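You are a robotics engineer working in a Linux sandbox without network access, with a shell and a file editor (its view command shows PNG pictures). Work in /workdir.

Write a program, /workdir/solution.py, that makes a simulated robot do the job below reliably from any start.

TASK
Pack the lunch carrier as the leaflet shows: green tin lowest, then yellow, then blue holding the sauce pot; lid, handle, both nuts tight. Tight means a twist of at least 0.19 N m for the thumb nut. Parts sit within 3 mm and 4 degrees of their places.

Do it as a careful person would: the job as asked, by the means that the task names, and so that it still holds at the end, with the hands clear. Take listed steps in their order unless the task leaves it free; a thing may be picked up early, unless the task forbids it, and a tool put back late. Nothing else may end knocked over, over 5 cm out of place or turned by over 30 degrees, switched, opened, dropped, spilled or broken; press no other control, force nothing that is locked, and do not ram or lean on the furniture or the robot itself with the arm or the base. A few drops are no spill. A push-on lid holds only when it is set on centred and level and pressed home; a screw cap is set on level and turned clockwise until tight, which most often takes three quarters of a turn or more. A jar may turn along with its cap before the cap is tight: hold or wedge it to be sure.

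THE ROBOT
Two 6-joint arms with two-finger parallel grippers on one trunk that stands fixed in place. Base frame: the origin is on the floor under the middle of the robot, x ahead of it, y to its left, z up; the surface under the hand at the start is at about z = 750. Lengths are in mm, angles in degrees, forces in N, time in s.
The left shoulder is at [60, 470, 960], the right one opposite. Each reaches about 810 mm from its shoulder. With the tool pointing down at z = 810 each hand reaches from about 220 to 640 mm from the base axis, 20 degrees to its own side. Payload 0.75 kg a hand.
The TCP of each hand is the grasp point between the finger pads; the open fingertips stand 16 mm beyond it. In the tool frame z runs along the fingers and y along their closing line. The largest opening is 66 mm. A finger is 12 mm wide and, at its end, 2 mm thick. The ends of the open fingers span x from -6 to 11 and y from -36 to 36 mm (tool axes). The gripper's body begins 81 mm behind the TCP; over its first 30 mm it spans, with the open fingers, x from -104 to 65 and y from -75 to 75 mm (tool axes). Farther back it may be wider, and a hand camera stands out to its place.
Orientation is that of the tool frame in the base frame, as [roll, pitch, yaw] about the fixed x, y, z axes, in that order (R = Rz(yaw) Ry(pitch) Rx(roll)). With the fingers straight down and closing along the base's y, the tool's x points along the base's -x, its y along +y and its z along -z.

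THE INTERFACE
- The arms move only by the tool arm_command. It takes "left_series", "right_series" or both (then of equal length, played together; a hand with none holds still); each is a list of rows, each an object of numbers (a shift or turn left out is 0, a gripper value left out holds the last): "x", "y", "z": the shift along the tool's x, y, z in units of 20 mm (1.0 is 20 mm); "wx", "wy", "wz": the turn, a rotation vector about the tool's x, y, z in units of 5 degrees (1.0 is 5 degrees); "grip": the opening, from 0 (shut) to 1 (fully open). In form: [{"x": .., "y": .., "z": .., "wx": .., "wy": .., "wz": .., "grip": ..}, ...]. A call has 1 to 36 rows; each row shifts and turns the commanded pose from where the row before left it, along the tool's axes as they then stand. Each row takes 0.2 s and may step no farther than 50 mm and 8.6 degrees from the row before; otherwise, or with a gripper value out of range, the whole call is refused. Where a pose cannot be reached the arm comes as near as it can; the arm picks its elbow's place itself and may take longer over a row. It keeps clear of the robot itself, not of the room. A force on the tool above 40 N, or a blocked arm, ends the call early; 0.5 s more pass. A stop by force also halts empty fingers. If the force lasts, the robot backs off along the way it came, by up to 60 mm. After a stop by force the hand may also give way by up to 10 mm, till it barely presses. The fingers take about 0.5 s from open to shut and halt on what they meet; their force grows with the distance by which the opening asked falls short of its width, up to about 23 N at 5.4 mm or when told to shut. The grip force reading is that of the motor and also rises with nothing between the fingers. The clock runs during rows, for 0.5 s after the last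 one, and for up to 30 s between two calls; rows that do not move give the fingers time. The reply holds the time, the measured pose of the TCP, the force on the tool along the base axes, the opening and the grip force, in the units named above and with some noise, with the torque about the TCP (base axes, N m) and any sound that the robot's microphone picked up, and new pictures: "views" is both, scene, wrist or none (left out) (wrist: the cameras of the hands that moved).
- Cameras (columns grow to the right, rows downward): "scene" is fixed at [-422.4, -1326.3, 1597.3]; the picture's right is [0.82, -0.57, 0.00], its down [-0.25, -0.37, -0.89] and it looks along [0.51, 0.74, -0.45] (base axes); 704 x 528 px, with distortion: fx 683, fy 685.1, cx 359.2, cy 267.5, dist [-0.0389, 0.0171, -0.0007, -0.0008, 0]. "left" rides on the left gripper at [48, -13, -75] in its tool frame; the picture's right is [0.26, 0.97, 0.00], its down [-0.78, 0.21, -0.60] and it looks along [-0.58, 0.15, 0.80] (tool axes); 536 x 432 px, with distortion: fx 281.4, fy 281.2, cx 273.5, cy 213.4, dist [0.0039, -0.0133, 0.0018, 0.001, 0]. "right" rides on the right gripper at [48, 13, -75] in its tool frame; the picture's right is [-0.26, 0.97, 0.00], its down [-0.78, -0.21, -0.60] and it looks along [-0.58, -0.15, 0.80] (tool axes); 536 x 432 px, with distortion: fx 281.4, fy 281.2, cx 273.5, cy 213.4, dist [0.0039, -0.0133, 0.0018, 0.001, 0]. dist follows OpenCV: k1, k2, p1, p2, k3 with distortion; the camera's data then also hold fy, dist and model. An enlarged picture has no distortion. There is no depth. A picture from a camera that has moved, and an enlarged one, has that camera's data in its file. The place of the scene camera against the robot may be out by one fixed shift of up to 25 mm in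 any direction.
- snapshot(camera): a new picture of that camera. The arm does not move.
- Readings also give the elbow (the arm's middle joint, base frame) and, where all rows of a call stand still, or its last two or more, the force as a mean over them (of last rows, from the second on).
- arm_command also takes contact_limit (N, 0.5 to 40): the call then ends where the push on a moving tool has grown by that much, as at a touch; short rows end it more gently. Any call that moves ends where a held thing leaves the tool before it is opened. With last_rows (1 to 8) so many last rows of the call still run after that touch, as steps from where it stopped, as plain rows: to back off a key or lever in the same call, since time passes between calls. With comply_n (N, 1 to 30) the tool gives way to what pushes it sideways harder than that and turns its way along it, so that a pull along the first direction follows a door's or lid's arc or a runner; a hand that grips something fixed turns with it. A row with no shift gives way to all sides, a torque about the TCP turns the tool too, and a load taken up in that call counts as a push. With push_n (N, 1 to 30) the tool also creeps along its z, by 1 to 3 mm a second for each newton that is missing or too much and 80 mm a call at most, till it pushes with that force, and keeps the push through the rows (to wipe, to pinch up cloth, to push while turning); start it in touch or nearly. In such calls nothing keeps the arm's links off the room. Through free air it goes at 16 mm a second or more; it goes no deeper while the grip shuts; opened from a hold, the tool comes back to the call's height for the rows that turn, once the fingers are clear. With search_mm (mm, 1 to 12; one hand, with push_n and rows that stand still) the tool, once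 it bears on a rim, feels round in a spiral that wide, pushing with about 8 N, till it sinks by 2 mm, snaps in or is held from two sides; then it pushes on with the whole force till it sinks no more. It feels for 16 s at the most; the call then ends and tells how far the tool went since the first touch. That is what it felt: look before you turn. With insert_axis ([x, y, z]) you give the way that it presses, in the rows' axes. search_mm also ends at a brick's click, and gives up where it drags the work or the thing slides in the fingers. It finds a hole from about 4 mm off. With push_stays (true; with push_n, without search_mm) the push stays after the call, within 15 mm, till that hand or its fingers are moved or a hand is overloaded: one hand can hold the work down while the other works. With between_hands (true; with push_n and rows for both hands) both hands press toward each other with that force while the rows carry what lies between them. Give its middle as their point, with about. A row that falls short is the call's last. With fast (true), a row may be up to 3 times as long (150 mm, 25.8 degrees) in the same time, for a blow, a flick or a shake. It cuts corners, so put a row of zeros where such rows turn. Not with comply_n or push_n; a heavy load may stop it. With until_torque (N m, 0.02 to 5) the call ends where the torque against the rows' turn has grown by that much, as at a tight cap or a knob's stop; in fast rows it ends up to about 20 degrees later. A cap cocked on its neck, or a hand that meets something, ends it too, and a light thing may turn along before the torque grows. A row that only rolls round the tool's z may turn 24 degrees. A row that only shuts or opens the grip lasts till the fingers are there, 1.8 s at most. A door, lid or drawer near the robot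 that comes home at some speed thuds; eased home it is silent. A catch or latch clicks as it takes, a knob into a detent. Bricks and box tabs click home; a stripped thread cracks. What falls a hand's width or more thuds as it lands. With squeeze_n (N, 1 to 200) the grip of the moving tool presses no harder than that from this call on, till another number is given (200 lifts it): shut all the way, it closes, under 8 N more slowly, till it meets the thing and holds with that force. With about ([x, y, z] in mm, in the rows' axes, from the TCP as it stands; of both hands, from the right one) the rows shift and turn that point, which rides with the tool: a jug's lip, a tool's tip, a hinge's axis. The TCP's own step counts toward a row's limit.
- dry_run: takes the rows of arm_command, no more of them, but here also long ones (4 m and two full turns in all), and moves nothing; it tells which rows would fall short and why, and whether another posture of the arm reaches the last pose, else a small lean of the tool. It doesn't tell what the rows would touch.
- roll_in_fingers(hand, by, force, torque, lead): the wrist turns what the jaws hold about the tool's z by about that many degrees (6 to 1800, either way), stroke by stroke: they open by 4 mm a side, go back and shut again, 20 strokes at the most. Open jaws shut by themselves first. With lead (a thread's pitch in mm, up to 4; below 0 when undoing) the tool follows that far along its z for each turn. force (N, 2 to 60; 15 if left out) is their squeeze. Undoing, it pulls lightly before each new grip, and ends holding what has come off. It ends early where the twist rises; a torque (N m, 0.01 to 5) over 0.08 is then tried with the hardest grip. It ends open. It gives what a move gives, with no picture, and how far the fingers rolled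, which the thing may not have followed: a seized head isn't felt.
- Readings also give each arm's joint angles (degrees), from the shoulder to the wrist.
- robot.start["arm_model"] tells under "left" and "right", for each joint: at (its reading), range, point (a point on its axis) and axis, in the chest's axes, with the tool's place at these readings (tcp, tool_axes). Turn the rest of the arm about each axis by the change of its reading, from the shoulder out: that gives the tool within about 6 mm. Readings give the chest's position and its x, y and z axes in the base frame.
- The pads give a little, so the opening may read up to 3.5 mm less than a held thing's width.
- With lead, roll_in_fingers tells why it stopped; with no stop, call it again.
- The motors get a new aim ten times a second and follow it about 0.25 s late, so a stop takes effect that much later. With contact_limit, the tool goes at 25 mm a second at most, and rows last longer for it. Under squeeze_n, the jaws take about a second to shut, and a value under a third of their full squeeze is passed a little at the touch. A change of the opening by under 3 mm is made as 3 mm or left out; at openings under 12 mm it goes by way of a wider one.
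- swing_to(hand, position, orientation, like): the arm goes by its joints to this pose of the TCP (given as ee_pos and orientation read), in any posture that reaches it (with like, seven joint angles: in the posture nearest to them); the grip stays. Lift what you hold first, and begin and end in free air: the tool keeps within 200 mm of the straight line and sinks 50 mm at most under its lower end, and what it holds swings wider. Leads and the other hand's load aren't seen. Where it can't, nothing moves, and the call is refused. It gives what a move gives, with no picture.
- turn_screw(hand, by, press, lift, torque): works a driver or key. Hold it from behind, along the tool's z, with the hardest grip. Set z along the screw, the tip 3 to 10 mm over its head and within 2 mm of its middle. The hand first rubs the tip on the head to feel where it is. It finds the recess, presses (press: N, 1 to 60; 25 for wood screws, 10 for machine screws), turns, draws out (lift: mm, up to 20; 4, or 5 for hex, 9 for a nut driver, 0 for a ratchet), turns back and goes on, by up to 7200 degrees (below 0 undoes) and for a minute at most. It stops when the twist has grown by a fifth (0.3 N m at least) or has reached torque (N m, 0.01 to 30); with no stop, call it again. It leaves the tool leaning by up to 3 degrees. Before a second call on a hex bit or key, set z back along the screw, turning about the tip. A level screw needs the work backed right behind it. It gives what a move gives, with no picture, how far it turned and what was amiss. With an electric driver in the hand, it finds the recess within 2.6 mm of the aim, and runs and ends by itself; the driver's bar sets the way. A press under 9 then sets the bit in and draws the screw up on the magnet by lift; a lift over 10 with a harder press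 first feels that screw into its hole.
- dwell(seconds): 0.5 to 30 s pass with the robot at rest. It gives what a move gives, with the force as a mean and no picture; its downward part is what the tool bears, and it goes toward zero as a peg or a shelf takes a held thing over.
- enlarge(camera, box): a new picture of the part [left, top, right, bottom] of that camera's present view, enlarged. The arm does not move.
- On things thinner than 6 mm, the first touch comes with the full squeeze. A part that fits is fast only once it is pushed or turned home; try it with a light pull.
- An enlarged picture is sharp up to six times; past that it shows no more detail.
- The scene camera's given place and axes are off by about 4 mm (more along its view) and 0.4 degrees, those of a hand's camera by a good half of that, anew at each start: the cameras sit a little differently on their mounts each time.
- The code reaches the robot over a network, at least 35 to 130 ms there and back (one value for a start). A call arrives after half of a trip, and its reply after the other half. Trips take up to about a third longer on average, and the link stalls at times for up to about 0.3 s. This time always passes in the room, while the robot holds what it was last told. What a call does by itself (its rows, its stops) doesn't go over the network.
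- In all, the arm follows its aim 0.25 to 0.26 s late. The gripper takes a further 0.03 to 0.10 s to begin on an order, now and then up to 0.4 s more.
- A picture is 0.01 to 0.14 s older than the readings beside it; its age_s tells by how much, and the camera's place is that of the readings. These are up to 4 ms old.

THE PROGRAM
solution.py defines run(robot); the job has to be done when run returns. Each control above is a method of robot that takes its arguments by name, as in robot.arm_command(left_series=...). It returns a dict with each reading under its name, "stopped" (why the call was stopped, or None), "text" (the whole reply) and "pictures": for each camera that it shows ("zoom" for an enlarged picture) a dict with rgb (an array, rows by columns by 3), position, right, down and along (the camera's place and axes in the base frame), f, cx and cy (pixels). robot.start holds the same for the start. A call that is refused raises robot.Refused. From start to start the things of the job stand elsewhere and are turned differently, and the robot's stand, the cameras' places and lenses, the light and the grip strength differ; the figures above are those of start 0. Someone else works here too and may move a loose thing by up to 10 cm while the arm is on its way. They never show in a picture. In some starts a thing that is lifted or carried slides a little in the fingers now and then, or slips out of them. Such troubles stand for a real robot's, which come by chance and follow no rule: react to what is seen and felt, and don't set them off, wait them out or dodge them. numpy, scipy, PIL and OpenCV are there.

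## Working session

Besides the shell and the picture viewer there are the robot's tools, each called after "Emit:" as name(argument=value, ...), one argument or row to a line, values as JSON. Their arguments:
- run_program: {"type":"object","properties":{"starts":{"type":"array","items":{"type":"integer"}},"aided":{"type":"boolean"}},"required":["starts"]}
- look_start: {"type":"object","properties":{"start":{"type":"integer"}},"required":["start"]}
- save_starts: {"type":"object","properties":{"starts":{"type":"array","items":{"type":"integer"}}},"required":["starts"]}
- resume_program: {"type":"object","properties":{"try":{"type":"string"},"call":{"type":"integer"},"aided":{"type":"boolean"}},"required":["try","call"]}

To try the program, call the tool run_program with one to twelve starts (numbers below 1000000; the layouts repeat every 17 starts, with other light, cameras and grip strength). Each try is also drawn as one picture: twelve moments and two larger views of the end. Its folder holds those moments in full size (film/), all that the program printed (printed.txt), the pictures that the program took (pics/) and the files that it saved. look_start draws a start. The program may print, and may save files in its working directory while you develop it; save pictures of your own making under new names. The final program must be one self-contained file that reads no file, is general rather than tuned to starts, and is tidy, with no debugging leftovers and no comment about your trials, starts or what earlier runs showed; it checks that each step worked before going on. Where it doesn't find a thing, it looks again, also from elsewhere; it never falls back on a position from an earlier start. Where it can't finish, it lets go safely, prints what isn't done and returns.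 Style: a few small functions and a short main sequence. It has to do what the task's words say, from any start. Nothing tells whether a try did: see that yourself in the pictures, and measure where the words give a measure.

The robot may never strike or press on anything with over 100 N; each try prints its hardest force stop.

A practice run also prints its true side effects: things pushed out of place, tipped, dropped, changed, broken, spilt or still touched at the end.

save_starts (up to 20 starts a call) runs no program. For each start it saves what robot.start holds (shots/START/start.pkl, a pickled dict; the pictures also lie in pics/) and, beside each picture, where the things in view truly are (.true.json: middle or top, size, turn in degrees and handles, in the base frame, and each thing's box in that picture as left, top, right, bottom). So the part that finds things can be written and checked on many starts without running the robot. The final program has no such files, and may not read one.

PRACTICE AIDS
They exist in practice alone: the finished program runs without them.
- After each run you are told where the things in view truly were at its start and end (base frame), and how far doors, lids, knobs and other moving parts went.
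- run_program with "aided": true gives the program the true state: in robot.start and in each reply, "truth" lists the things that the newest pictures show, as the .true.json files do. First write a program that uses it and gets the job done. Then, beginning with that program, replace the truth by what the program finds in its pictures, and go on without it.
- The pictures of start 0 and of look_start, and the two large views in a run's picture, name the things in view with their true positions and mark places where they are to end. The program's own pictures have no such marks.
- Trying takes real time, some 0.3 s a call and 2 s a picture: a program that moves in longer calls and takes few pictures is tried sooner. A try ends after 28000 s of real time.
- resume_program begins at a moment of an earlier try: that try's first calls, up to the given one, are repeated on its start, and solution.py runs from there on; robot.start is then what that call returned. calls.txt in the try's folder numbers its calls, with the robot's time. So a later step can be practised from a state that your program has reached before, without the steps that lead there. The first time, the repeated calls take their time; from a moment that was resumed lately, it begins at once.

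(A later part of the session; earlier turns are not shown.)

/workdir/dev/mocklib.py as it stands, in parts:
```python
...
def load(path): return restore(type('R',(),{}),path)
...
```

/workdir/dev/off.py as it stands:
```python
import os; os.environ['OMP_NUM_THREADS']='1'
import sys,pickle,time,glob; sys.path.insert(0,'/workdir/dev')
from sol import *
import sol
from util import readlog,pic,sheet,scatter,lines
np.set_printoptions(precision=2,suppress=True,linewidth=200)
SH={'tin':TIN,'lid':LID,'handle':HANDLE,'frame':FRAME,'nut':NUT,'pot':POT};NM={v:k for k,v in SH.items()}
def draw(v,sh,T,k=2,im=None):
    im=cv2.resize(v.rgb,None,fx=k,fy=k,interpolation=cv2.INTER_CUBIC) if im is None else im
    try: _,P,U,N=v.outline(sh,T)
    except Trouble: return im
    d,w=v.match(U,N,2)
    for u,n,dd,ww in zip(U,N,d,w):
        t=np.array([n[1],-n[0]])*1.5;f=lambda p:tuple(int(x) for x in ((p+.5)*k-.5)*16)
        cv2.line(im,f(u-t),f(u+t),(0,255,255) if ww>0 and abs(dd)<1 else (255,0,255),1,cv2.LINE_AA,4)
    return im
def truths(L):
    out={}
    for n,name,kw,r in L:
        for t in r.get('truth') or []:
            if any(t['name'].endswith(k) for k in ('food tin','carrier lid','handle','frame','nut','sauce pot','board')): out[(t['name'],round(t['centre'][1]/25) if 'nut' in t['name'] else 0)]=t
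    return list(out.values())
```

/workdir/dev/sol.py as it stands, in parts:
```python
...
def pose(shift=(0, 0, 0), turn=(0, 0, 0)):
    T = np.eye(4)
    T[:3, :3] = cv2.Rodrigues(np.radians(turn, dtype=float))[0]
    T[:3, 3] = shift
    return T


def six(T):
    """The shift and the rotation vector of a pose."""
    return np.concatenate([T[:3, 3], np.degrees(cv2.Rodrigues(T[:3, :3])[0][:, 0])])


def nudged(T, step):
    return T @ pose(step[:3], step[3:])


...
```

```bash
cd /workdir && python - <<'EOF'
import sys; sys.path.insert(0,'/workdir/dev')
from off import *
def rd(r,s):
    a,b,c=r[s+'_orientation'];return pose(r[s+'_ee_pos'],c*Z)@pose(turn=b*Y)@pose(turn=a*X)
for d,s in (('038_start83','left'),('038_start84','right')):
    f=open(f'/workdir/runs/{d}/log.pkl','rb');aim=None;prev=np.zeros(3);print(d)
    while 1:
        try:n,name,kw,r=pickle.load(f)
        except EOFError: break
        if name=='swing_to' and kw['hand']==s: a,b,c=kw['orientation'];aim=pose(kw['position'],c*Z)@pose(turn=b*Y)@pose(turn=a*X);print('swing took',r['time_s']-t)
        t=r.get('time_s',0) or locals().get('t');rows=kw.get(s+'_series')
        if rows and aim is not None:
            A=np.array([[x.get(k,0) for k in ('x','y','z','wx','wy','wz')] for x in rows])*[20,20,20,5,5,5]
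            for x in A: aim=nudged(aim,x)
            R=rd(r,s);e=six(aim@inv(R))[3:]
            if len(rows)<36 and len(rows)>8 and norm(e-prev)>.9: print(n,len(rows),'roll %.0f'%A[:,5].sum(),(aim-R)[:3,3].round(1),e.round(1),r[s+'_joint angles'],(r['stopped'] or '')[:60])
            if 8<len(rows)<36: prev=e
            if r['stopped']: aim=R
EOF
```

```text
038_start83
swing took 0.8999999999999995
5 27 roll -126 [-1.4 -0.   7.1] [ 0.3 -1.4  0.5] [-24.1, -22.2, 0.0, 138.5, 64.9, 61.4, 65.4] 
46 16 roll -20 [ 0.7 -1.8  6.2] [-1.  -0.3 -0.1] [31.0, 25.9, 0.0, 66.3, 39.1, 92.1, 38.1] 
51 15 roll 21 [-2.3  0.4 10.8] [ 0.1 -2.  -0.1] [4.6, -12.3, 0.0, 99.9, 0.9, 75.3, -0.3] 
57 15 roll 79 [ 0.9 -1.5  6. ] [-0.2 -0.8 -0.4] [20.6, 18.5, 0.0, 77.1, -5.6, 99.6, -62.4] 
62 16 roll -67 [2.2 0.7 8.9] [-0.1 -1.4  0.4] [-12.7, 3.2, 0.0, 143.0, 85.1, 41.8, 99.0] 
72 21 roll -101 [ 0.3  1.6 15.4] [-1.4 -1.3  0.5] [47.5, 4.2, 0.0, 120.2, -52.3, 29.9, -44.7] 
76 20 roll -108 [0.8 0.3 7.3] [-0.3 -0.8  0.3] [9.1, 31.7, 0.0, 66.8, 18.7, 85.6, 145.9] 
78 27 roll 147 [-4.2  0.3 10.5] [-0.1 -2.2 -0. ] [4.8, -12.5, 0.0, 100.1, 0.2, 75.4, -0.1] 
106 15 roll -56 [-0.5 -1.   2.1] [-0.4 -0.1  0.1] [14.1, 9.8, 0.0, 117.0, 67.2, 70.9, 23.7] 
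109 13 roll -31 [-1.3  1.2  8.5] [ 0.4 -1.3  0.3] [-14.4, -9.8, 0.0, 130.5, 55.6, 69.5, 48.8] 
111 22 roll 97 [-3.1  0.9 16.2] [ 0.1 -2.6 -0.2] [4.9, -11.8, 0.0, 100.0, 0.1, 75.4, 0.4] 
152 27 roll -107 [-1.6  1.9  4.6] [ 0.  -0.7  0.1] [21.2, -1.1, 0.0, 125.8, 87.5, 46.9, 58.1] 
157 18 roll 43 [ 2.8  0.7 10.7] [-0.1 -1.7 -0.1] [43.1, 41.2, 0.0, 67.5, -3.5, 71.2, 87.7] 
198 23 roll -95 [ 1.2 -1.1 11.3] [-0.4 -1.3  0.3] [40.1, 39.8, 0.0, 71.9, 9.9, 59.1, 122.8] 
233 18 roll 0 [0.2 2.1 3.1] [ 0.2 -0.7 -0.1] [55.0, 44.6, 0.0, 71.8, 6.7, 50.9, 137.6] 
241 22 roll -2 [ 0.   1.6 36.7] [-2.5 -2.7  0.3] [54.8, 36.1, 0.0, 58.0, 4.5, 74.0, 142.0] 
242 26 roll 96 [-7.6  2.8 14.8] [ 0.  -2.4 -0.3] [5.4, -13.0, 0.0, 100.3, -1.0, 75.1, 1.1] 
253 26 roll 26 [-2.1  1.9  4.4] [-0.2 -1.  -0.4] [72.4, -4.5, 0.0, 114.1, -29.9, 40.1, 54.1] 
287 19 roll -109 [ 6.5 -1.7 21.5] [-1.5 -3.1 -0.1] [36.8, 13.7, 0.0, 117.4, -14.5, 36.8, 33.6] 
294 23 roll 63 [-2.9  0.6 21.9] [-1.7 -2.  -0.3] [56.5, 37.3, 0.0, 51.3, 1.7, 76.9, -22.2] 
325 18 roll 0 [-0.4  2.8  3.7] [ 0.4 -0.8 -0.2] [57.0, 39.8, 0.0, 64.7, 1.3, 60.2, -26.4] 
334 12 roll -1 [-0.3  0.9 37.7] [-2.7 -2.8 -0. ] [56.9, 37.8, 0.0, 54.2, 0.7, 73.9, -25.0] 
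337 14 roll -32 [1.7 1.7 3.8] [-0.1 -1.1 -0.1] [59.6, 29.9, 0.0, 90.5, -8.8, 43.7, 16.8] 
345 24 roll -29 [ 0.9  0.1 32.2] [-2.3 -2.6 -0.1] [56.9, 46.8, 0.0, 45.3, -13.4, 75.8, 40.8] 
366 18 roll -0 [-1.2  2.7  4.8] [ 0.3 -0.7  0.2] [57.1, 47.3, 0.0, 51.5, -14.0, 68.4, 40.4] 
370 28 roll -14 [-5.   1.6 16.7] [-0.1 -2.6 -0.2] [5.5, -13.5, 0.0, 101.0, -1.0, 74.7, 0.6] 
391 34 roll 126 [-2.6  1.   4.8] [ 0.1 -1.4 -0.6] [94.8, 14.7, 0.0, 107.3, -90.0, 88.6, -35.2] 
395 28 roll -44 [-1.3  0.1 23.2] [-1.2 -3.3  0. ] [22.9, 10.2, 0.0, 90.4, 33.0, 81.6, -62.0] 
426 26 roll -53 [-1.6  0.4 17.6] [-2.2 -1.6 -0.3] [71.2, 3.5, 0.0, 108.6, -21.8, 35.6, 74.7] 
434 27 roll 62 [-6.3  1.6 15.9] [ 0.1 -2.8 -0.1] [5.2, -12.1, 0.0, 99.5, 0.2, 75.1, 0.2] 
451 34 roll 154 [-3.4 -0.3  2.9] [ 0.1 -1.5 -0.3] [95.6, 13.3, 0.0, 117.8, -105.9, 83.6, -55.6] 
454 24 roll -71 [-1.1  0.3 20. ] [-1.2 -2.9 -0. ] [36.3, -8.6, 0.0, 118.6, 19.5, 32.6, -97.6] 
476 12 roll -8 [ 1.5 -2.2 10.4] [-0.5 -1.2 -0. ] [30.3, 15.6, 0.0, 90.0, 25.3, 59.7, -97.9] 
479 28 roll 72 [-4.   0.8 17.6] [-2.  -1.5 -0.5] [86.6, 14.0, 0.0, 124.9, -119.6, 69.8, -56.7] 
483 30 roll -166 [-4.3  1.4 19.6] [-0.1 -3.4  0.1] [5.3, -10.9, 0.0, 99.8, -0.5, 76.4, -0.3] 
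514 25 roll 13 [-0.8 -2.6 14.2] [-1.1 -2.7 -0.3] [68.6, 12.9, 0.0, 94.4, -19.4, 34.9, 54.5] 
517 25 roll 32 [-1.6  2.1 12.1] [-0.4 -2.2 -0. ] [26.4, 30.9, 0.0, 71.3, 46.8, 91.7, -42.2] 
530 16 roll -47 [-7.7  3.1 20.8] [ 0.  -3.8  0.2] [5.2, -12.3, 0.0, 100.5, -0.2, 74.9, -0.3] 
580 30 roll 10 [ 3.7  0.8 13.4] [-0.3 -2.  -0.2] [72.8, 45.8, 0.0, 69.1, -34.8, 50.5, 74.8] 
700 10 roll -1 [-1.6  4.2  9.9] [-0.2 -2.1  0.3] [49.3, 48.5, 0.0, 30.4, -6.3, 100.3, 154.7] 
701 28 roll 112 [-11.4   4.6  14.8] [ 0.4 -3.5  0.2] [5.5, -11.6, 0.0, 101.3, -0.6, 73.1, 0.8] 
717 29 roll -114 [-6.3 -3.3  6.3] [ 0.1 -2.2  2.5] [46.8, 55.3, 0.0, 14.7, -3.5, 109.2, 152.6] 
720 13 roll 0 [-10.7  -2.4  28.3] [-1.6 -3.5  2.3] [46.9, 47.5, 0.0, 25.5, -3.6, 107.9, 152.8] 
722 28 roll 112 [-28.3  -7.4  12. ] [ 0.1 -3.6  2.3] [4.5, -12.9, 0.0, 99.1, 0.3, 75.8, -0.4] 
736 29 roll -114 [-5.5 -6.   8. ] [-0.2 -2.1  2.7] [48.5, 52.0, 0.0, 24.0, -4.9, 103.8, 156.3] 
740 13 roll -0 [-10.4  -2.2  27.8] [-1.5 -3.3  2.3] [48.2, 48.7, 0.0, 23.1, -4.3, 109.0, 156.3] 
743 12 roll 51 [-5.3 -6.6 24.1] [-2.4 -2.8  2.1] [75.1, 35.2, 0.0, 36.0, -23.6, 84.6, 127.7] 
746 26 roll 64 [-28.1  -6.8  12. ] [ 0.2 -3.5  2. ] [4.3, -13.0, 0.0, 99.3, 0.6, 75.2, -0.4] 
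751 16 roll 19 [ -9.  -12.3   4.5] [-0.4 -2.   2.3] [41.6, 10.9, 0.0, 82.7, 24.0, 76.2, 8.1] 
753 16 roll 14 [ -7.9 -12.1   9.1] [-1.8 -2.2  2.2] [78.9, 1.0, 0.0, 111.0, -40.6, 49.4, 60.3] 
756 23 roll 48 [-13.   -2.4   8.4] [-0.4 -2.3  2. ] [21.0, 42.5, 0.0, 37.9, 33.1, 114.9, -52.1] 
759 21 roll -14 [-13.4 -10.   11.3] [-0.8 -3.4  2.7] [34.9, -2.1, 0.0, 107.3, 28.2, 59.5, -37.8] 
762 21 roll -23 [ -5.7 -17.5  -2.5] [-0.2 -2.   2.1] [83.7, 3.3, 0.0, 106.9, -41.6, 55.7, 68.3] 
768 23 roll 101 [-25.8  -6.4  12.3] [ 0.5 -3.4  2.4] [4.8, -13.1, 0.0, 100.5, 0.6, 74.7, 0.1] 
781 29 roll -114 [-5.9 -5.   6.3] [-0.2 -2.3  2.6] [48.6, 52.9, 0.0, 22.4, -5.1, 104.8, 156.4] 
785 13 roll -0 [-10.2  -2.7  26.9] [-1.6 -3.3  2.4] [48.3, 46.9, 0.0, 26.2, -4.6, 107.1, 156.2] 
791 26 roll 43 [-30.8  -5.9  11. ] [ 0.4 -2.9  2.2] [4.6, -13.0, 0.0, 100.4, 0.7, 74.3, -0.3] 
796 12 roll 12 [-15.1 -11.3   4.5] [-0.3 -2.   2.1] [31.5, 9.3, 0.0, 86.9, 37.4, 80.9, 2.3] 
798 11 roll -10 [-28.2  -5.6  12.5] [ 0.5 -3.3  2.4] [4.9, -12.9, 0.0, 100.8, 0.8, 74.8, -0.2] 
816 29 roll -114 [-6.6 -5.2  7.5] [-0.3 -2.   2.5] [48.5, 53.0, 0.0, 22.0, -5.3, 105.2, 156.3] 
820 13 roll 0 [-11.7  -3.   27.7] [-1.5 -3.3  2.2] [48.0, 47.5, 0.0, 25.1, -4.3, 107.8, 156.1] 
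823 19 roll 70 [-7.9 -7.9 21.4] [-2.2 -2.8  1.9] [75.0, 27.3, 0.0, 52.2, -20.8, 77.6, 111.8] 
826 26 roll 45 [-28.4  -8.3  11.7] [ 0.2 -3.3  2.4] [4.3, -13.5, 0.0, 100.3, 0.7, 74.7, -0.8] 
831 14 roll 17 [-13.2 -11.3   3. ] [-0.3 -1.7  2.2] [37.4, 8.9, 0.0, 80.1, 27.7, 84.3, 8.2] 
833 13 roll -16 [-27.9  -6.7  10.9] [ 0.5 -3.6  2.4] [4.4, -12.4, 0.0, 100.0, 1.1, 75.6, -0.5] 
850 29 roll -114 [-5.1 -4.8  7.1] [-0.2 -2.2  2.5] [48.7, 52.6, 0.0, 23.0, -5.2, 104.4, 156.7] 
854 13 roll -0 [-10.7  -3.4  27.8] [-1.8 -3.7  2.3] [48.0, 48.1, 0.0, 23.9, -4.5, 108.6, 155.9] 
856 28 roll 114 [-30.   -6.3  13.3] [ 0.1 -3.6  2.3] [4.7, -12.8, 0.0, 99.6, 0.3, 75.1, 0.0] 
038_start84
swing took 0.8000000000000007
30 24 roll -97 [-2.8 -1.6  9.7] [ 0.1 -1.8 -0. ] [5.2, -12.8, 0.0, 100.4, 0.0, 74.8, 0.0] 
31 19 roll -74 [-0.1  1.6  5.7] [ 0.4 -0.6  0.3] [52.5, 34.3, 0.0, 43.4, -18.7, 117.2, -31.3] 
41 13 roll -2 [-2.6 -3.6 12.6] [ 1.2 -1.7  0.2] [41.0, 8.2, 0.0, 80.7, -19.6, 100.4, -41.6] 
47 14 roll 78 [-3.2 -0.9  9.9] [ 0.5 -1.8 -0.6] [5.2, -12.4, 0.0, 100.1, -0.3, 75.1, -0.5] 
71 29 roll -13 [ 1.5 -2.1  7. ] [-0.2 -0.5 -0.4] [-24.8, 55.5, 0.0, 45.1, 42.8, 91.7, 125.7] 
74 29 roll -135 [-1.6  2.4 15.3] [ 1.3 -1.   0.6] [57.2, 11.2, 0.0, 132.6, -137.5, 51.4, -46.8] 
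77 22 roll -40 [ 2.3 -2.1  7.4] [ 0.3 -0.9 -0.4] [27.1, 46.5, 0.0, 56.2, -48.5, 84.6, -160.7] 
83 23 roll -11 [-3.5 -0.5 10.3] [ 0.4 -1.9 -0.2] [5.0, -12.4, 0.0, 98.8, 0.1, 75.9, -0.2] 
84 16 roll 55 [-1.2  1.4  1.4] [ 0.8  0.  -0.2] [-33.2, 0.2, 0.0, 115.7, 43.4, 85.2, 2.8] 
87 19 roll -4 [-1.9  1.9  8.6] [ 0.7 -1.2 -0.2] [12.6, -19.0, 0.0, 130.0, 54.4, 55.7, 31.2] 
124 17 roll -70 [-3.7 -0.8 10. ] [-0.1 -1.8 -0.2] [5.0, -12.7, 0.0, 100.1, 0.8, 75.0, -0.4] 
130 27 roll -178 [-0.   3.6  7.3] [ 0.4 -0.6  0.3] [34.3, 44.7, 0.0, 44.7, -1.8, 91.1, -148.3] 
143 25 roll 177 [-4.9 -1.   9.8] [ 0.3 -1.5 -0.4] [5.1, -13.1, 0.0, 99.8, 0.0, 75.0, -0.1] 
155 16 roll -54 [-1.1  3.   6.3] [ 0.9 -0.5  0.3] [13.3, 21.9, 0.0, 80.8, 46.5, 98.4, -55.0] 
177 30 roll 14 [3.1 1.8 6.2] [ 0.8 -0.9 -0.4] [21.9, 31.7, 0.0, 82.3, 28.4, 66.1, -115.7] 
186 10 roll -44 [2.8 1.1 3.5] [ 0.2 -0.5  0.1] [24.2, 13.7, 0.0, 116.8, 18.5, 44.7, -82.2] 
225 18 roll 0 [-1.4  1.3  0.6] [ 0.1 -0.   0.2] [54.2, 41.9, 0.0, 69.0, 7.6, 56.0, -44.8] 
234 17 roll 0 [ 0.5  1.6 30.9] [ 2.8 -2.1 -0.4] [54.4, 36.9, 0.0, 55.7, 6.4, 75.1, -42.1] 
235 19 roll 87 [-2.7 -2.1  7.9] [ 0.1 -1.7 -0.2] [5.3, -13.4, 0.0, 100.1, -0.3, 75.1, 0.6] 
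246 26 roll 9 [-1.8  2.1  0.4] [ 0.3 -0.2  0.1] [73.4, -8.8, 0.0, 120.7, -32.3, 26.7, 90.2] 
274 22 roll -86 [-1.8  0.  11.7] [ 1.8 -1.1  0.2] [67.0, -4.4, 0.0, 111.3, -17.2, 55.2, 14.8] 
278 11 roll 7 [ 1.5 -0.   5.8] [ 0.7 -0.6 -0.2] [30.7, 47.4, 0.0, 46.0, 40.9, 73.8, 155.2] 
282 28 roll -147 [-5.2 -1.6  9.1] [ 0.1 -1.7 -0.2] [5.0, -12.3, 0.0, 99.5, 0.4, 75.2, -0.4] 
297 22 roll -0 [-0.3  2.   6.8] [ 1.1 -0.5  0.3] [24.7, 42.3, 0.0, 58.5, 56.9, 99.1, 7.9] 
320 27 roll 99 [ 3.3 -1.4 16. ] [ 0.2 -2.4 -0.7] [-0.8, 24.9, 0.0, 100.7, -1.5, 54.4, 1.7] 
327 23 roll -94 [-0.2  2.1  8.5] [ 0.7 -0.6  0.3] [48.8, 44.0, 0.0, 40.1, -1.3, 96.0, -43.0] 
360 18 roll 0 [-1.1 -0.6  0.6] [-0.1  0.2 -0.4] [48.7, 43.9, 0.0, 53.1, -1.2, 82.4, -42.6] 
368 10 roll 0 [ 0.6  1.5 16.2] [ 1.2 -1.  -0.1] [48.8, 44.2, 0.0, 42.4, -1.2, 94.0, -42.3] 
369 21 roll 85 [-5.2 -0.3  9.4] [ 0.4 -1.8 -0.7] [4.8, -12.8, 0.0, 98.8, 0.0, 75.9, -0.5] 
381 29 roll -41 [-1.   4.1  4.7] [ 0.8 -0.6  0.3] [81.5, -1.9, 0.0, 99.2, -31.2, 71.0, 41.4] 
410 28 roll -87 [ 3.5  2.8 12.3] [ 0.4 -2.1  0.3] [10.4, 18.1, 0.0, 113.6, -1.2, 48.6, -54.8] 
418 20 roll -142 [-0.4  3.1  7.6] [ 0.8 -0.9  0.3] [48.6, 42.0, 0.0, 43.9, -1.6, 94.6, -158.0] 
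444 19 roll -100 [ 0.2  0.4 22.5] [ 2.2 -1.8 -0.1] [48.6, 43.8, 0.0, 38.1, -1.8, 99.0, -157.7] 
489 10 roll 0 [-0.1  1.1  0.5] [ 0.4 -0.3 -0. ] [48.5, 43.4, 0.0, 38.6, -1.8, 98.7, -155.2] 
490 28 roll 198 [-3.8 -0.8  3.8] [ 0.1 -1.5 -0.8] [4.9, -12.5, 0.0, 99.9, 0.4, 75.3, -0.6] 
521 17 roll -56 [-0.3  2.6 -0.1] [ 0.5 -0.3  0.1] [23.1, 30.1, 0.0, 67.8, 47.6, 93.5, -48.2] 
525 18 roll 17 [-1.2 -1.8 12.3] [ 2.1 -0.8 -0.3] [65.5, 12.5, 0.0, 78.7, -9.9, 68.2, 18.6] 
529 9 roll 44 [-0.9  1.   3.1] [ 0.5 -0.5 -0. ] [14.4, 46.8, 0.0, 55.8, 84.7, 79.0, 119.1] 
544 23 roll -142 [-2.6 -1.7  3.4] [-0.  -1.5  0.1] [5.1, -12.6, 0.0, 99.8, 0.5, 75.9, -0.6] 
595 16 roll -82 [ 3.5  3.3 -0.8] [ 0.6 -0.7 -0.3] [33.2, 16.2, 0.0, 95.2, 27.8, 57.0, -72.6] 
598 21 roll 48 [-0.2  0.1  8.6] [ 2.  -0.9 -0.1] [64.8, 4.6, 0.0, 103.8, -13.6, 48.9, 30.9] 
648 10 roll -1 [ 1.1 -0.9  6.4] [ 0.5 -1.  -0.4] [27.9, 24.7, 0.0, 109.9, 88.0, 47.1, 50.7] 
649 23 roll -102 [-2.   0.4  7.7] [-0.8 -1.7 -0.2] [4.2, -11.6, 0.0, 99.7, 2.0, 75.2, -2.1] 
663 29 roll -200 [ 0.9  2.1 -6.3] [-0.2  0.1 -0.1] [48.7, 42.4, 0.0, 41.0, -2.7, 96.8, -157.2] 
685 28 roll 198 [-3.9  1.1  4.6] [-0.8 -0.8 -0.8] [3.9, -11.8, 0.0, 99.7, 1.5, 75.2, -1.3] 
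```

```bash
cd /workdir; wc -l src/*.py; cat src/a_*.py src/b_*.py src/c_*.py src/d_*.py
```

```text
  176 src/a_geometry.py
   90 src/b_parts.py
   65 src/c_belief.py
  198 src/d_arm.py
  173 src/e_vision.py
  172 src/f_world.py
  114 src/g_looking.py
  195 src/h_finding.py
  185 src/i_planning.py
  107 src/j_handling.py
  341 src/k_job.py
  116 src/l_main.py
 1932 total
"""Pack the lunch carrier: three tins, the sauce pot, the lid, the handle and two nuts.

The hand cameras find each part by fitting its edges.  The same sightings tell how far the
arms truly are from their readings.  One hand sets a part on while the other one watches.
Lengths are in mm, angles in degrees, and poses are 4 x 4 matrices.
"""
from collections import namedtuple
from contextlib import contextmanager, suppress
from functools import cached_property, lru_cache
from itertools import accumulate, combinations, islice, product, takewhile

import cv2
import numpy as np
from numpy.linalg import inv, norm
from scipy.linalg import cho_factor, cho_solve, eigvalsh
from scipy.spatial import ConvexHull


class Trouble(Exception):
    """A step did not work."""


def attempts(action, items):
    """The results of an action for those of the items with which it works."""
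    for item in items:
        with suppress(Trouble):
            yield action(item)


# ------------------------------------------------------------------------------ geometry

X, Y, Z = np.eye(3)


def pose(shift=(0, 0, 0), turn=(0, 0, 0)):
    T = np.eye(4)
    T[:3, :3] = cv2.Rodrigues(np.radians(turn, dtype=float))[0]
    T[:3, 3] = shift
    return T


def six(T):
    """The shift and the rotation vector of a pose."""
    return np.concatenate([T[:3, 3], np.degrees(cv2.Rodrigues(T[:3, :3])[0][:, 0])])


def nudged(T, step):
    return T @ pose(step[:3], step[3:])


def raised(T, height):
    return pose(height * Z) @ T


def apply(T, points):
    return np.asarray(points) @ T[:3, :3].T + T[:3, 3]


def unit(v):
    return v / (norm(v, axis=-1, keepdims=True) + 1e-12)


def angle(a, b):
    return np.degrees(np.arccos(np.clip(unit(a) @ unit(b), -1, 1)))


def swung(T, a, b, pivot):
    """The pose turned about a pivot by the shortest turn that takes direction a to b."""
    return pose(pivot, unit(np.cross(a, b)) * angle(a, b)) @ pose(-pivot) @ T


def righted(shape, T, most=180):
    """The pose turned about the shape's middle until it is upright, by so many degrees at most."""
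    middle, up = apply(T, shape.middle), T[:3, 2]
    return pose(middle, unit(np.cross(up, Z)) * min(most, angle(up, Z))) @ pose(-middle) @ T


def ring(radius, z, x=0, count=24):
    a = np.arange(count) * 2 * np.pi / count
    return np.c_[x + radius * np.cos(a), radius * np.sin(a), np.full(count, float(z))]


class Shape:
    """Convex solids, which hide and block, and the edges and round wires seen in a picture."""

    def __init__(self):
        self.solids = []
        self.skin = np.zeros((0, 3))
        self.wires = np.zeros((0, 7))  # point, direction, radius signed by the side it shows

    def solid(self, corners):
        self.solids.append(np.unique(ConvexHull(corners).equations.round(4), axis=0))

    def lump(self, corners):
        """A solid that is only to be avoided, not looked for."""
        corners = np.array(list(corners), float)
        self.solid(corners)
        far = [(a + b) / 2 for a, b in combinations(corners, 2) if norm(a - b) > 60]
        self.skin = np.unique([*self.skin, *corners, *far], axis=0)
        return self

    def wire(self, points, directions, radius):
        """A round wire, or an edge if it has no radius.  Below zero, only one side of it shows."""
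        for side in {abs(radius), -radius}:
            self.wires = np.r_[self.wires, np.c_[points, directions, [side] * len(points)]]
        if radius < 7:
            around = np.resize([X, Y, -X, -Y, Z], points.shape)
            self.skin = np.r_[self.skin, points + radius * around]
        return self

    def circle(self, radius, z, x=0, thick=0):
        points = ring(radius, z, x, 72 if radius > 10 else 36 if radius > 6 else 12)
        return self.wire(points, np.cross(Z, points - x * X) / radius, thick)

    def line(self, a, b, thick=0):
        a, b = np.array([a, b], float)
        count = int(norm(b - a) / (1.2 if 6 < thick < 20 else 4) + 1)
        points = a + np.outer((np.arange(count) + 0.5) / count, b - a)
        return self.wire(points, [unit(b - a)] * count, thick)

    def drum(self, radius, z0, z1, x=0):
        self.solid(np.r_[ring(radius, z0, x), ring(radius, z1, x)])
        return self.line((x, 0, z0), (x, 0, z1), radius)

    def slab(self, outline, z0, z1, closed=True):
        low, high = (np.c_[outline, [z] * len(outline)] for z in (z0, z1))
        self.solid(np.r_[low, high])
        for i in range(len(outline)):
            self.line(low[i], high[i])
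            if closed or i:
                self.line(low[i - 1], low[i]).line(high[i - 1], high[i])
        return self

    def edges(self, eye):
        """Points on the edges and on the outlines of the wires, and their directions."""
        point, direction, radius = self.wires[:, :3], self.wires[:, 3:6], self.wires[:, 6:]
        across = np.cross(direction, eye - point)
        near = np.minimum(abs(radius) / (norm(across, axis=1, keepdims=True) + 1e-9), 1)
        across = unit(across)
        out = near * abs(radius) * np.cross(across, direction)
        out += np.sqrt(1 - near ** 2) * radius * across
        return point + out * (near < 0.85), direction

    def hides(self, points, eye, grow):
        """Which points lie behind the solids, these being grown by a margin."""
        hidden = np.zeros(len(points), bool)
        for planes in self.solids:
            b = planes[:, :3] @ eye[:, None] + planes[:, 3:] - grow
            a = planes[:, :3] @ points.T + planes[:, 3:] - grow
            maybe = ~((a > 0) & (b > 0)).any(0)
            if b.max() > 0 and maybe.any():
                a = a[:, maybe]
                cut = a / (a - b + 1e-12)
                hidden[maybe] |= np.where(a > 0, cut, 0).max(0) < np.where(b > 0, cut, 1).min(0)
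        return hidden

    @cached_property
    def middle(self):
        return (self.skin.min(0) + self.skin.max(0)) / 2

    @cached_property
    def size(self):
        return norm(self.skin - self.middle, axis=1).max()

    @property
    def small(self):
        """The small parts are round, and the large ones have a lug at each end."""
        return self.size < 50

    def gap(self, T, cloud, limit=40):
        """About how far the solids, at pose T, are from a cloud of points; at most the limit."""
        near = cloud[norm(cloud - apply(T, self.middle), axis=1) < self.size + limit]
        near = apply(inv(T), near).T
        return min((p[:, :3] @ near + p[:, 3:]).max(0).min(initial=limit) for p in self.solids)


# ----------------------------------------------------------------------------- the parts

TABLE_TOP, BOARD_TOP = 750, 758
BOARD_HALF = np.array([107.5, 430])
ROD_X, ROD_TOP = 68, 162


def oblong(x0, x1, half, corner=0):
    end = [(x1 - corner, -half), (x1, corner - half), (x1, half - corner), (x1 - corner, half)]
    return np.array([(x0, -half), *(end if corner else end[1:3]), (x0, half)])


def tin_shape():
    shape = Shape().drum(51.8, 4.5, 40).circle(51.8, 4.5).circle(52.1, 40.1).circle(49.8, 42.7)
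    shape.circle(52, 42.63, thick=-0.1).solid(np.r_[ring(52.9, 42.2), ring(52.9, 42.85)])
    for end in (1, -1):
        shape.slab(end * oblong(50, 78.9, 11, 4.45), 25.5, 35.2, closed=False)
        shape.circle(4.05, 35.2, end * ROD_X)
    return shape


def lid_shape():
    shape = Shape().drum(51.9, 5.2, 8.7).circle(51.9, 5.2).circle(51.9, 8.7)
    shape.skin = np.vstack([shape.skin, *(ring(radius, 8.7) for radius in (10, 25, 40))])
    for end in (1, -1):
        shape.slab(end * oblong(51, 78.9, 11, 4.45), 6, 20).circle(4.05, 20, end * ROD_X)
    return shape


def handle_shape():
    shape = Shape().slab(oblong(-78.9, 78.9, 9.8), 0.5, 8).line((-18, 0, 39.5), (18, 0, 39.5), 5.9)
    shape.solid([(x, y, z + 39.5) for x in (-32, 32) for y, z, _ in ring(5.9, 0)])
    for end in (1, -1):
        shape.circle(3.8, 8, end * ROD_X).drum(5.9, 8, 30, end * 29)
    return shape


def frame_shape():
    shape = Shape().drum(55.8, 0.5, 5.6).circle(55.8, 0.5).circle(55.8, 5.6)
    for end in (1, -1):
        shape.slab(end * oblong(54, 77.4, 10.9), 0.5, 5.5, closed=False)
        shape.drum(3, 6, ROD_TOP - 1, end * ROD_X).circle(2, ROD_TOP, end * ROD_X)
    return shape


def nut_shape():
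    shape = Shape().drum(13, 3.7, 13.5).circle(12.3, 14).circle(12.3, 3.7).circle(3.4, 14)
    return shape.drum(7, 0, 3.7).circle(7, 0).circle(3.4, 0)


def pot_shape():
    shape = Shape().drum(18, 16, 22.5).circle(17.9, 23).circle(18, 16)
    return shape.drum(16.7, 1, 16).circle(16.4, 0.5)


def board_shape():
    shape = Shape()
    corners = np.c_[oblong(-BOARD_HALF[0], *BOARD_HALF), np.zeros(4)]
    for i in range(4):
        shape.line(corners[i - 1], corners[i])
    return shape


@lru_cache(None)
def hand_shape(opening):
    """Fingers, their rail, the wrist, the camera and the bracket opposite it."""
    shape = Shape()
    for side in (1, -1):
        tip, root = side * (opening / 2 + np.array([[0, 2], [0, 23]]))
        shape.lump([*product((-3.5, 8.5), tip, [16]), *product((-23, 29), root, [-52])])
        shape.lump(product((-23, 31), root, (-55, -81)))
    shape.lump(product((-22, 30), (-75, 75), (-81, -112)))
    shape.lump(product((-36, 36), (-32, 32), (-112, -235)))
    shape.lump(product((38, 62), (-26, 26), (-68, -96)))
    return shape.lump(product((-108, -36), (-24, 24), (-96, -148)))


def forearm_shape():
    shape = Shape()
    for z in (-40, 70, 180):
        shape.lump(product((-40, 40), (-40, 40), (z, z + 110)))
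    return shape


TIN, LID, HANDLE, FRAME = tin_shape(), lid_shape(), handle_shape(), frame_shape()
NUT, POT, BOARD, FOREARM = nut_shape(), pot_shape(), board_shape(), forearm_shape()
GRIP_WIDTH = {TIN: 2.8, LID: 21.5, HANDLE: 11.5, FRAME: 5.5, NUT: 26, POT: 36}
HOLE_FOOT = {TIN: 25.5, LID: 6, HANDLE: 0.5, NUT: 0, POT: 0}  # where a part meets its base


# ------------------------------------------------------------------------ what is known


class Guess:
    """A pose that depends on some of the unknowns; calling it gives its best value now."""

    def __init__(self, value, index=()):
        self.value, self.index = value, np.array(index, int)

    def __call__(self):
        return self.value()

    def __matmul__(self, other):
        return Guess(lambda: self() @ other(), np.union1d(self.index, other.index))


class Belief:
    """Robust least squares over the errors of the arms and the poses of the things."""

    def __init__(self):
        self.x, self.sigma, self.facts = np.zeros(0), np.zeros(0), []

    def unknowns(self, sigma):
        self.x, self.sigma = np.r_[self.x, np.zeros(len(sigma))], np.r_[self.sigma, sigma]
        return np.arange(len(self.x) - len(sigma), len(self.x))

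    def near(self, T, doubt):
        """A new unknown pose, about that far from the given one in shift and turn."""
        index = self.unknowns(doubt)
        return Guess(lambda: nudged(T, self.x[index]), index)

    def slopes(self, misfit, index):
        base, columns = misfit(), []
        for i in index:
            self.x[i] += 0.01
            columns.append((misfit() - base) / 0.01)
            self.x[i] -= 0.01
        return np.array(columns).T

    def equations(self):
        matrix, pull = np.diag(self.sigma ** -2), self.x / self.sigma ** 2
        for misfit, index, slopes in self.facts:
            error = misfit()
            weight = 1 / (1 + error @ error / 30)
            matrix[np.ix_(index, index)] += weight * slopes.T @ slopes
            pull[index] += weight * slopes.T @ error
        return cho_factor(matrix), pull

    def accept(self, misfit, index, surprise=40):
        """Take in a fact, given by its misfit in standard errors, unless it is too surprising."""
        slopes = np.zeros((len(misfit()), len(self.x)))
        slopes[:, index] = self.slopes(misfit, index)
        spread = slopes @ cho_solve(self.equations()[0], slopes.T) + np.eye(len(slopes))
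        if misfit() @ inv(spread) @ misfit() > surprise:
            return False
        self.facts.append([misfit, index, slopes[:, index]])
        for _ in range(12):
            step = cho_solve(*self.equations())
            self.x -= step
            if abs(step).max() < 0.05:
                break
            self.facts[-1][2] = self.slopes(misfit, index)
        return True


# ------------------------------------------------------------------------------ the arms

UPPER, BEND, FORE, HAND = 305.85, 11.23, 300, 199.7
LOWEST = np.array([-100, -70, 20, -165, 15, -172])
HIGHEST = np.array([100, 66, 150, 165, 122, 172])
LAG = np.array([0.1, 0.9, 0.3, 0.06, 0.1, 0.08])  # by which friction holds each joint back
OPEN = 66
PAD = np.array([3, 0, 8])  # middle of the fingertips
DIP = np.eye(6)[1]  # a degree at the shoulder, downward
ARM_DOUBT = [2, 2, 2, 3, 3, 3,  # joint zeros
             0.01, 1, 1, 1, 1, 1,  # sag of the joints under weight
             8, 8, 8, 1, 1, 1,  # seat of the arm on the trunk
             2, 2, 2, 0.3, 0.3, 0.3]  # seat of the camera on the hand


class Arm:
    def __init__(self, robot, side, belief):
        self.robot, self.side, self.belief = robot, side, belief
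        self.sign = 1 if side == "right" else -1
        self.shoulder = np.array([60, -470 * self.sign, 960])
        self.errors = belief.unknowns(ARM_DOUBT)
        self.other, self.load, self.opening, self.sights = None, None, OPEN, 0
        self.read(robot.start)
        self.restart()
        self.mount = inv(self.reading) @ camera_pose(robot.start["pictures"][side])
        self.gaze = swung(self.mount, self.mount[:3, 2], -self.mount[:3, 3], self.mount[:3, 3])

    def read(self, reply):
        roll, pitch, yaw = reply[self.side + "_orientation"]
        self.reading = pose(reply[self.side + "_ee_pos"], yaw * Z)
        self.reading = self.reading @ pose(turn=pitch * Y) @ pose(turn=roll * X)
        coarse, fine = np.delete(reply[self.side + "_joint angles"], 2), self.solve(self.reading)
        self.q = fine if abs(fine - coarse).max() < 2 else coarse
        self.width = reply[self.side + "_grip_width"]

    def restart(self):
        """Take it that the robot now aims at the pose that it reads."""
        self.aim, self.goal = self.reading, self.q
        self.way, self.bias, self.wobble = np.zeros(6), np.zeros(6), None

    def links(self, q):
        """The frames at the six joints; the last one is the tool."""
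        s = self.sign
        steps = [pose(self.shoulder, s * q[0] * Z), pose(turn=(q[1] + BEND) * Y),
                 pose(UPPER * Z, (q[2] - BEND) * Y), pose(FORE * Z, s * q[3] * Z),
                 pose(turn=q[4] * Y), pose(HAND * Z, s * q[5] * Z)]
        return list(accumulate(steps, np.matmul))

    def solve(self, T):
        """Joint angles for a tool pose; out of reach the arm comes out straight."""
        x, y, z = wrist = T[:3, 3] - HAND * T[:3, 2] - self.shoulder
        elbow = np.arccos(min(1, (wrist @ wrist - UPPER ** 2 - FORE ** 2) / (2 * UPPER * FORE)))
        lean = np.arctan2(np.hypot(x, y), z)
        lean -= np.arctan2(FORE * np.sin(elbow), UPPER + FORE * np.cos(elbow))
        yaw, lean, elbow = np.degrees([np.arctan2(y, x), lean, elbow])
        R = (pose(turn=yaw * Z) @ pose(turn=(lean + elbow) * Y)).T @ T
        a, b, c = np.degrees(np.arctan2([R[1, 2], np.hypot(*R[:2, 2]), R[2, 1]],
                                        [R[0, 2], R[2, 2], -R[2, 0]]))
        s = self.sign
        return np.array([s * yaw, lean - BEND, elbow + BEND, s * a, b, s * c])

    def slack(self, q):
        """By how much the joints truly stand beyond their readings."""
        x, links = self.belief.x[self.errors], np.array(self.links(q))
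        axes = links[range(6), :3, [2, 1, 1, 2, 1, 2]]
        weight = apply(links[5], (-15, 0, -110)) - links[:, :3, 3]
        lever = axes[:, 1] * weight[:, 0] - axes[:, 0] * weight[:, 1]
        return x[:6] + x[6:12] * lever / [500, 500, 300, 90, 90, 15]

    def seat(self):
        return nudged(pose(self.shoulder), self.belief.x[self.errors[12:18]]) @ pose(-self.shoulder)

    def tool(self, q):
        """Where the tool truly is at these joint readings."""
        return self.seat() @ self.links(q + self.slack(q))[5]

    def joints(self, T):
        """The joint readings at which the tool is truly at T, or None out of reach."""
        q = self.solve(inv(self.seat()) @ T)
        if q[2] < LOWEST[2] - 2:
            return None
        q = q - self.slack(q - self.slack(q))
        return q if (q > LOWEST).all() and (q < HIGHEST).all() else None

    def place(self, reading):
        """Where something that rides on the hand truly is now, given where it is read."""
        q, offset = self.q, inv(self.links(self.q)[5]) @ reading
        return Guess(lambda: self.tool(q) @ offset, self.errors[:18])

    @property
    def where(self):
        return self.place(self.reading)

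    def camera(self, picture):
        """Where a picture was taken.  All from one halt share the same small extra error."""
        self.wobble = self.wobble or self.belief.near(pose(), np.repeat([0.3, 0.05], 3))
        seat = Guess(lambda: nudged(pose(), self.belief.x[self.errors[18:]]), self.errors[18:])
        return self.place(camera_pose(picture)) @ seat @ self.wobble

    def bodies(self, q, opening):
        tool = self.tool(q)
        load = [(self.load.shape, tool @ self.load.local())] if self.load else []
        return [(hand_shape(round(opening)), tool), (FOREARM, self.links(q)[2]), *load]

    def call(self, name, **arguments):
        reply = getattr(self.robot, name)(**arguments)
        self.read(reply)
        self.other.read(reply)
        return reply

    def send(self, rows, **options):
        for first in range(0, len(rows), 36):
            series = {self.side + "_series": rows[first:first + 36]}
            reply = self.call("arm_command", **series, **options)
            if "torque grew" in str(reply["stopped"]):
                self.aim, self.goal = self.reading, self.q
                return
            if reply["stopped"] or "out of reach" in reply["text"]:
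                self.restart()
                raise Trouble(f"the {self.side} arm stopped: {reply['stopped'] or 'out of reach'}")

    def follow(self, path, learn=1, **options):
        """Go through joint angles, a row each, aiming ahead by what friction takes.

        A share (learn) of what is still missing at the end is made up for from then on.
        """
        rows = []
        for q in path:
            self.way = np.where(abs(q - self.goal) > 0.02, np.sign(q - self.goal), self.way)
            start, self.goal = self.aim, q
            step = six(inv(start) @ self.links(q + LAG * self.way + self.bias)[5])
            count = int(max(norm(step[:3]) / 48, norm(step[3:]) / 8.4)) + 1
            for i in range(count):
                aim = nudged(start, step * (i + 1) / count)
                row = six(inv(self.aim) @ aim) / [20, 20, 20, 5, 5, 5]
                rows.append(dict(zip(("x", "y", "z", "wx", "wy", "wz"), row.tolist())))
                self.aim = aim
        self.wobble = None
        self.send(rows + [{}], **options)
        if norm(self.reading[:3, 3] - self.links(self.goal)[5][:3, 3]) > 30:
            self.realign()
            raise Trouble(f"the {self.side} hand is held up")
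        self.bias = np.clip(self.bias + learn * (self.goal - self.q), -3, 3)

    def ease(self, step):
        """Turn some joints on a little, while friction holds the others where they are."""
        self.goal, self.bias = self.q, self.bias + self.goal - self.q
        self.follow(np.linspace(self.q, self.q + step, int(abs(step).max() / 0.3) + 2)[1:], 0)

    def sway(self, shifts):
        """The steps of the wrist's joints that move the tool sideways by these shifts."""
        J = [(self.links(self.goal + step)[5] - self.links(self.goal)[5])[:2, 3]
             for step in np.diag([0, 0, 0, 1, 1, 0])]
        return shifts @ np.linalg.pinv(J)

    def roll(self, to, step=0, learn=0, **options):
        """Turn about the pads to a wrist angle, counted clockwise, with a step of other joints.

        The rolling shakes those free of friction, so they aim ahead only if they are to move.
        """
        end = np.r_[self.goal[:5], self.sign * to] + step
        path = np.linspace(self.goal, end, int(abs(end - self.goal).max() / 8) + 2)
        pads = np.array([self.links(q)[5][:2, 0] * PAD[0] for q in path])
        self.way = np.sign(end - self.goal)
        self.follow((path + self.sway(pads[0] - pads))[1:], learn, **options)

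    def realign(self):
        """In free air: have the robot aim at a pose given outright, not summed up from rows."""
        self.restart()
        (a, _, _), (b, _, _), (c, d, e) = self.aim[:3, :3]
        angles = np.degrees(np.arctan2([d, -c, b], [e, np.hypot(a, b), a])).tolist()
        self.call("swing_to", hand=self.side, position=self.aim[:3, 3].tolist(), orientation=angles)

    def line(self, start, end, stride):
        """Joint angles along a straight line of the tool."""
        step = six(inv(start) @ end)
        count = int(max(norm(step[:3]), 3 * norm(step[3:])) / stride) + 1
        path = [self.joints(nudged(start, step * (i + 1) / count)) for i in range(count)]
        if any(q is None for q in path):
            raise Trouble(f"out of the {self.side} arm's reach")
        return path

    def glide(self, T, stride=6, **options):
        self.follow(self.line(self.tool(self.goal), T, stride), **options)

    def grip(self, opening, **options):
        if opening != self.opening:
            self.opening = opening
            self.send([{"grip": opening / OPEN}], **options)

    def holds_load(self):
        return 0.5 < self.width / GRIP_WIDTH[self.load.shape] < 3

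    def check_load(self):
        if self.load and not self.holds_load():
            raise Lost(self.load)
```

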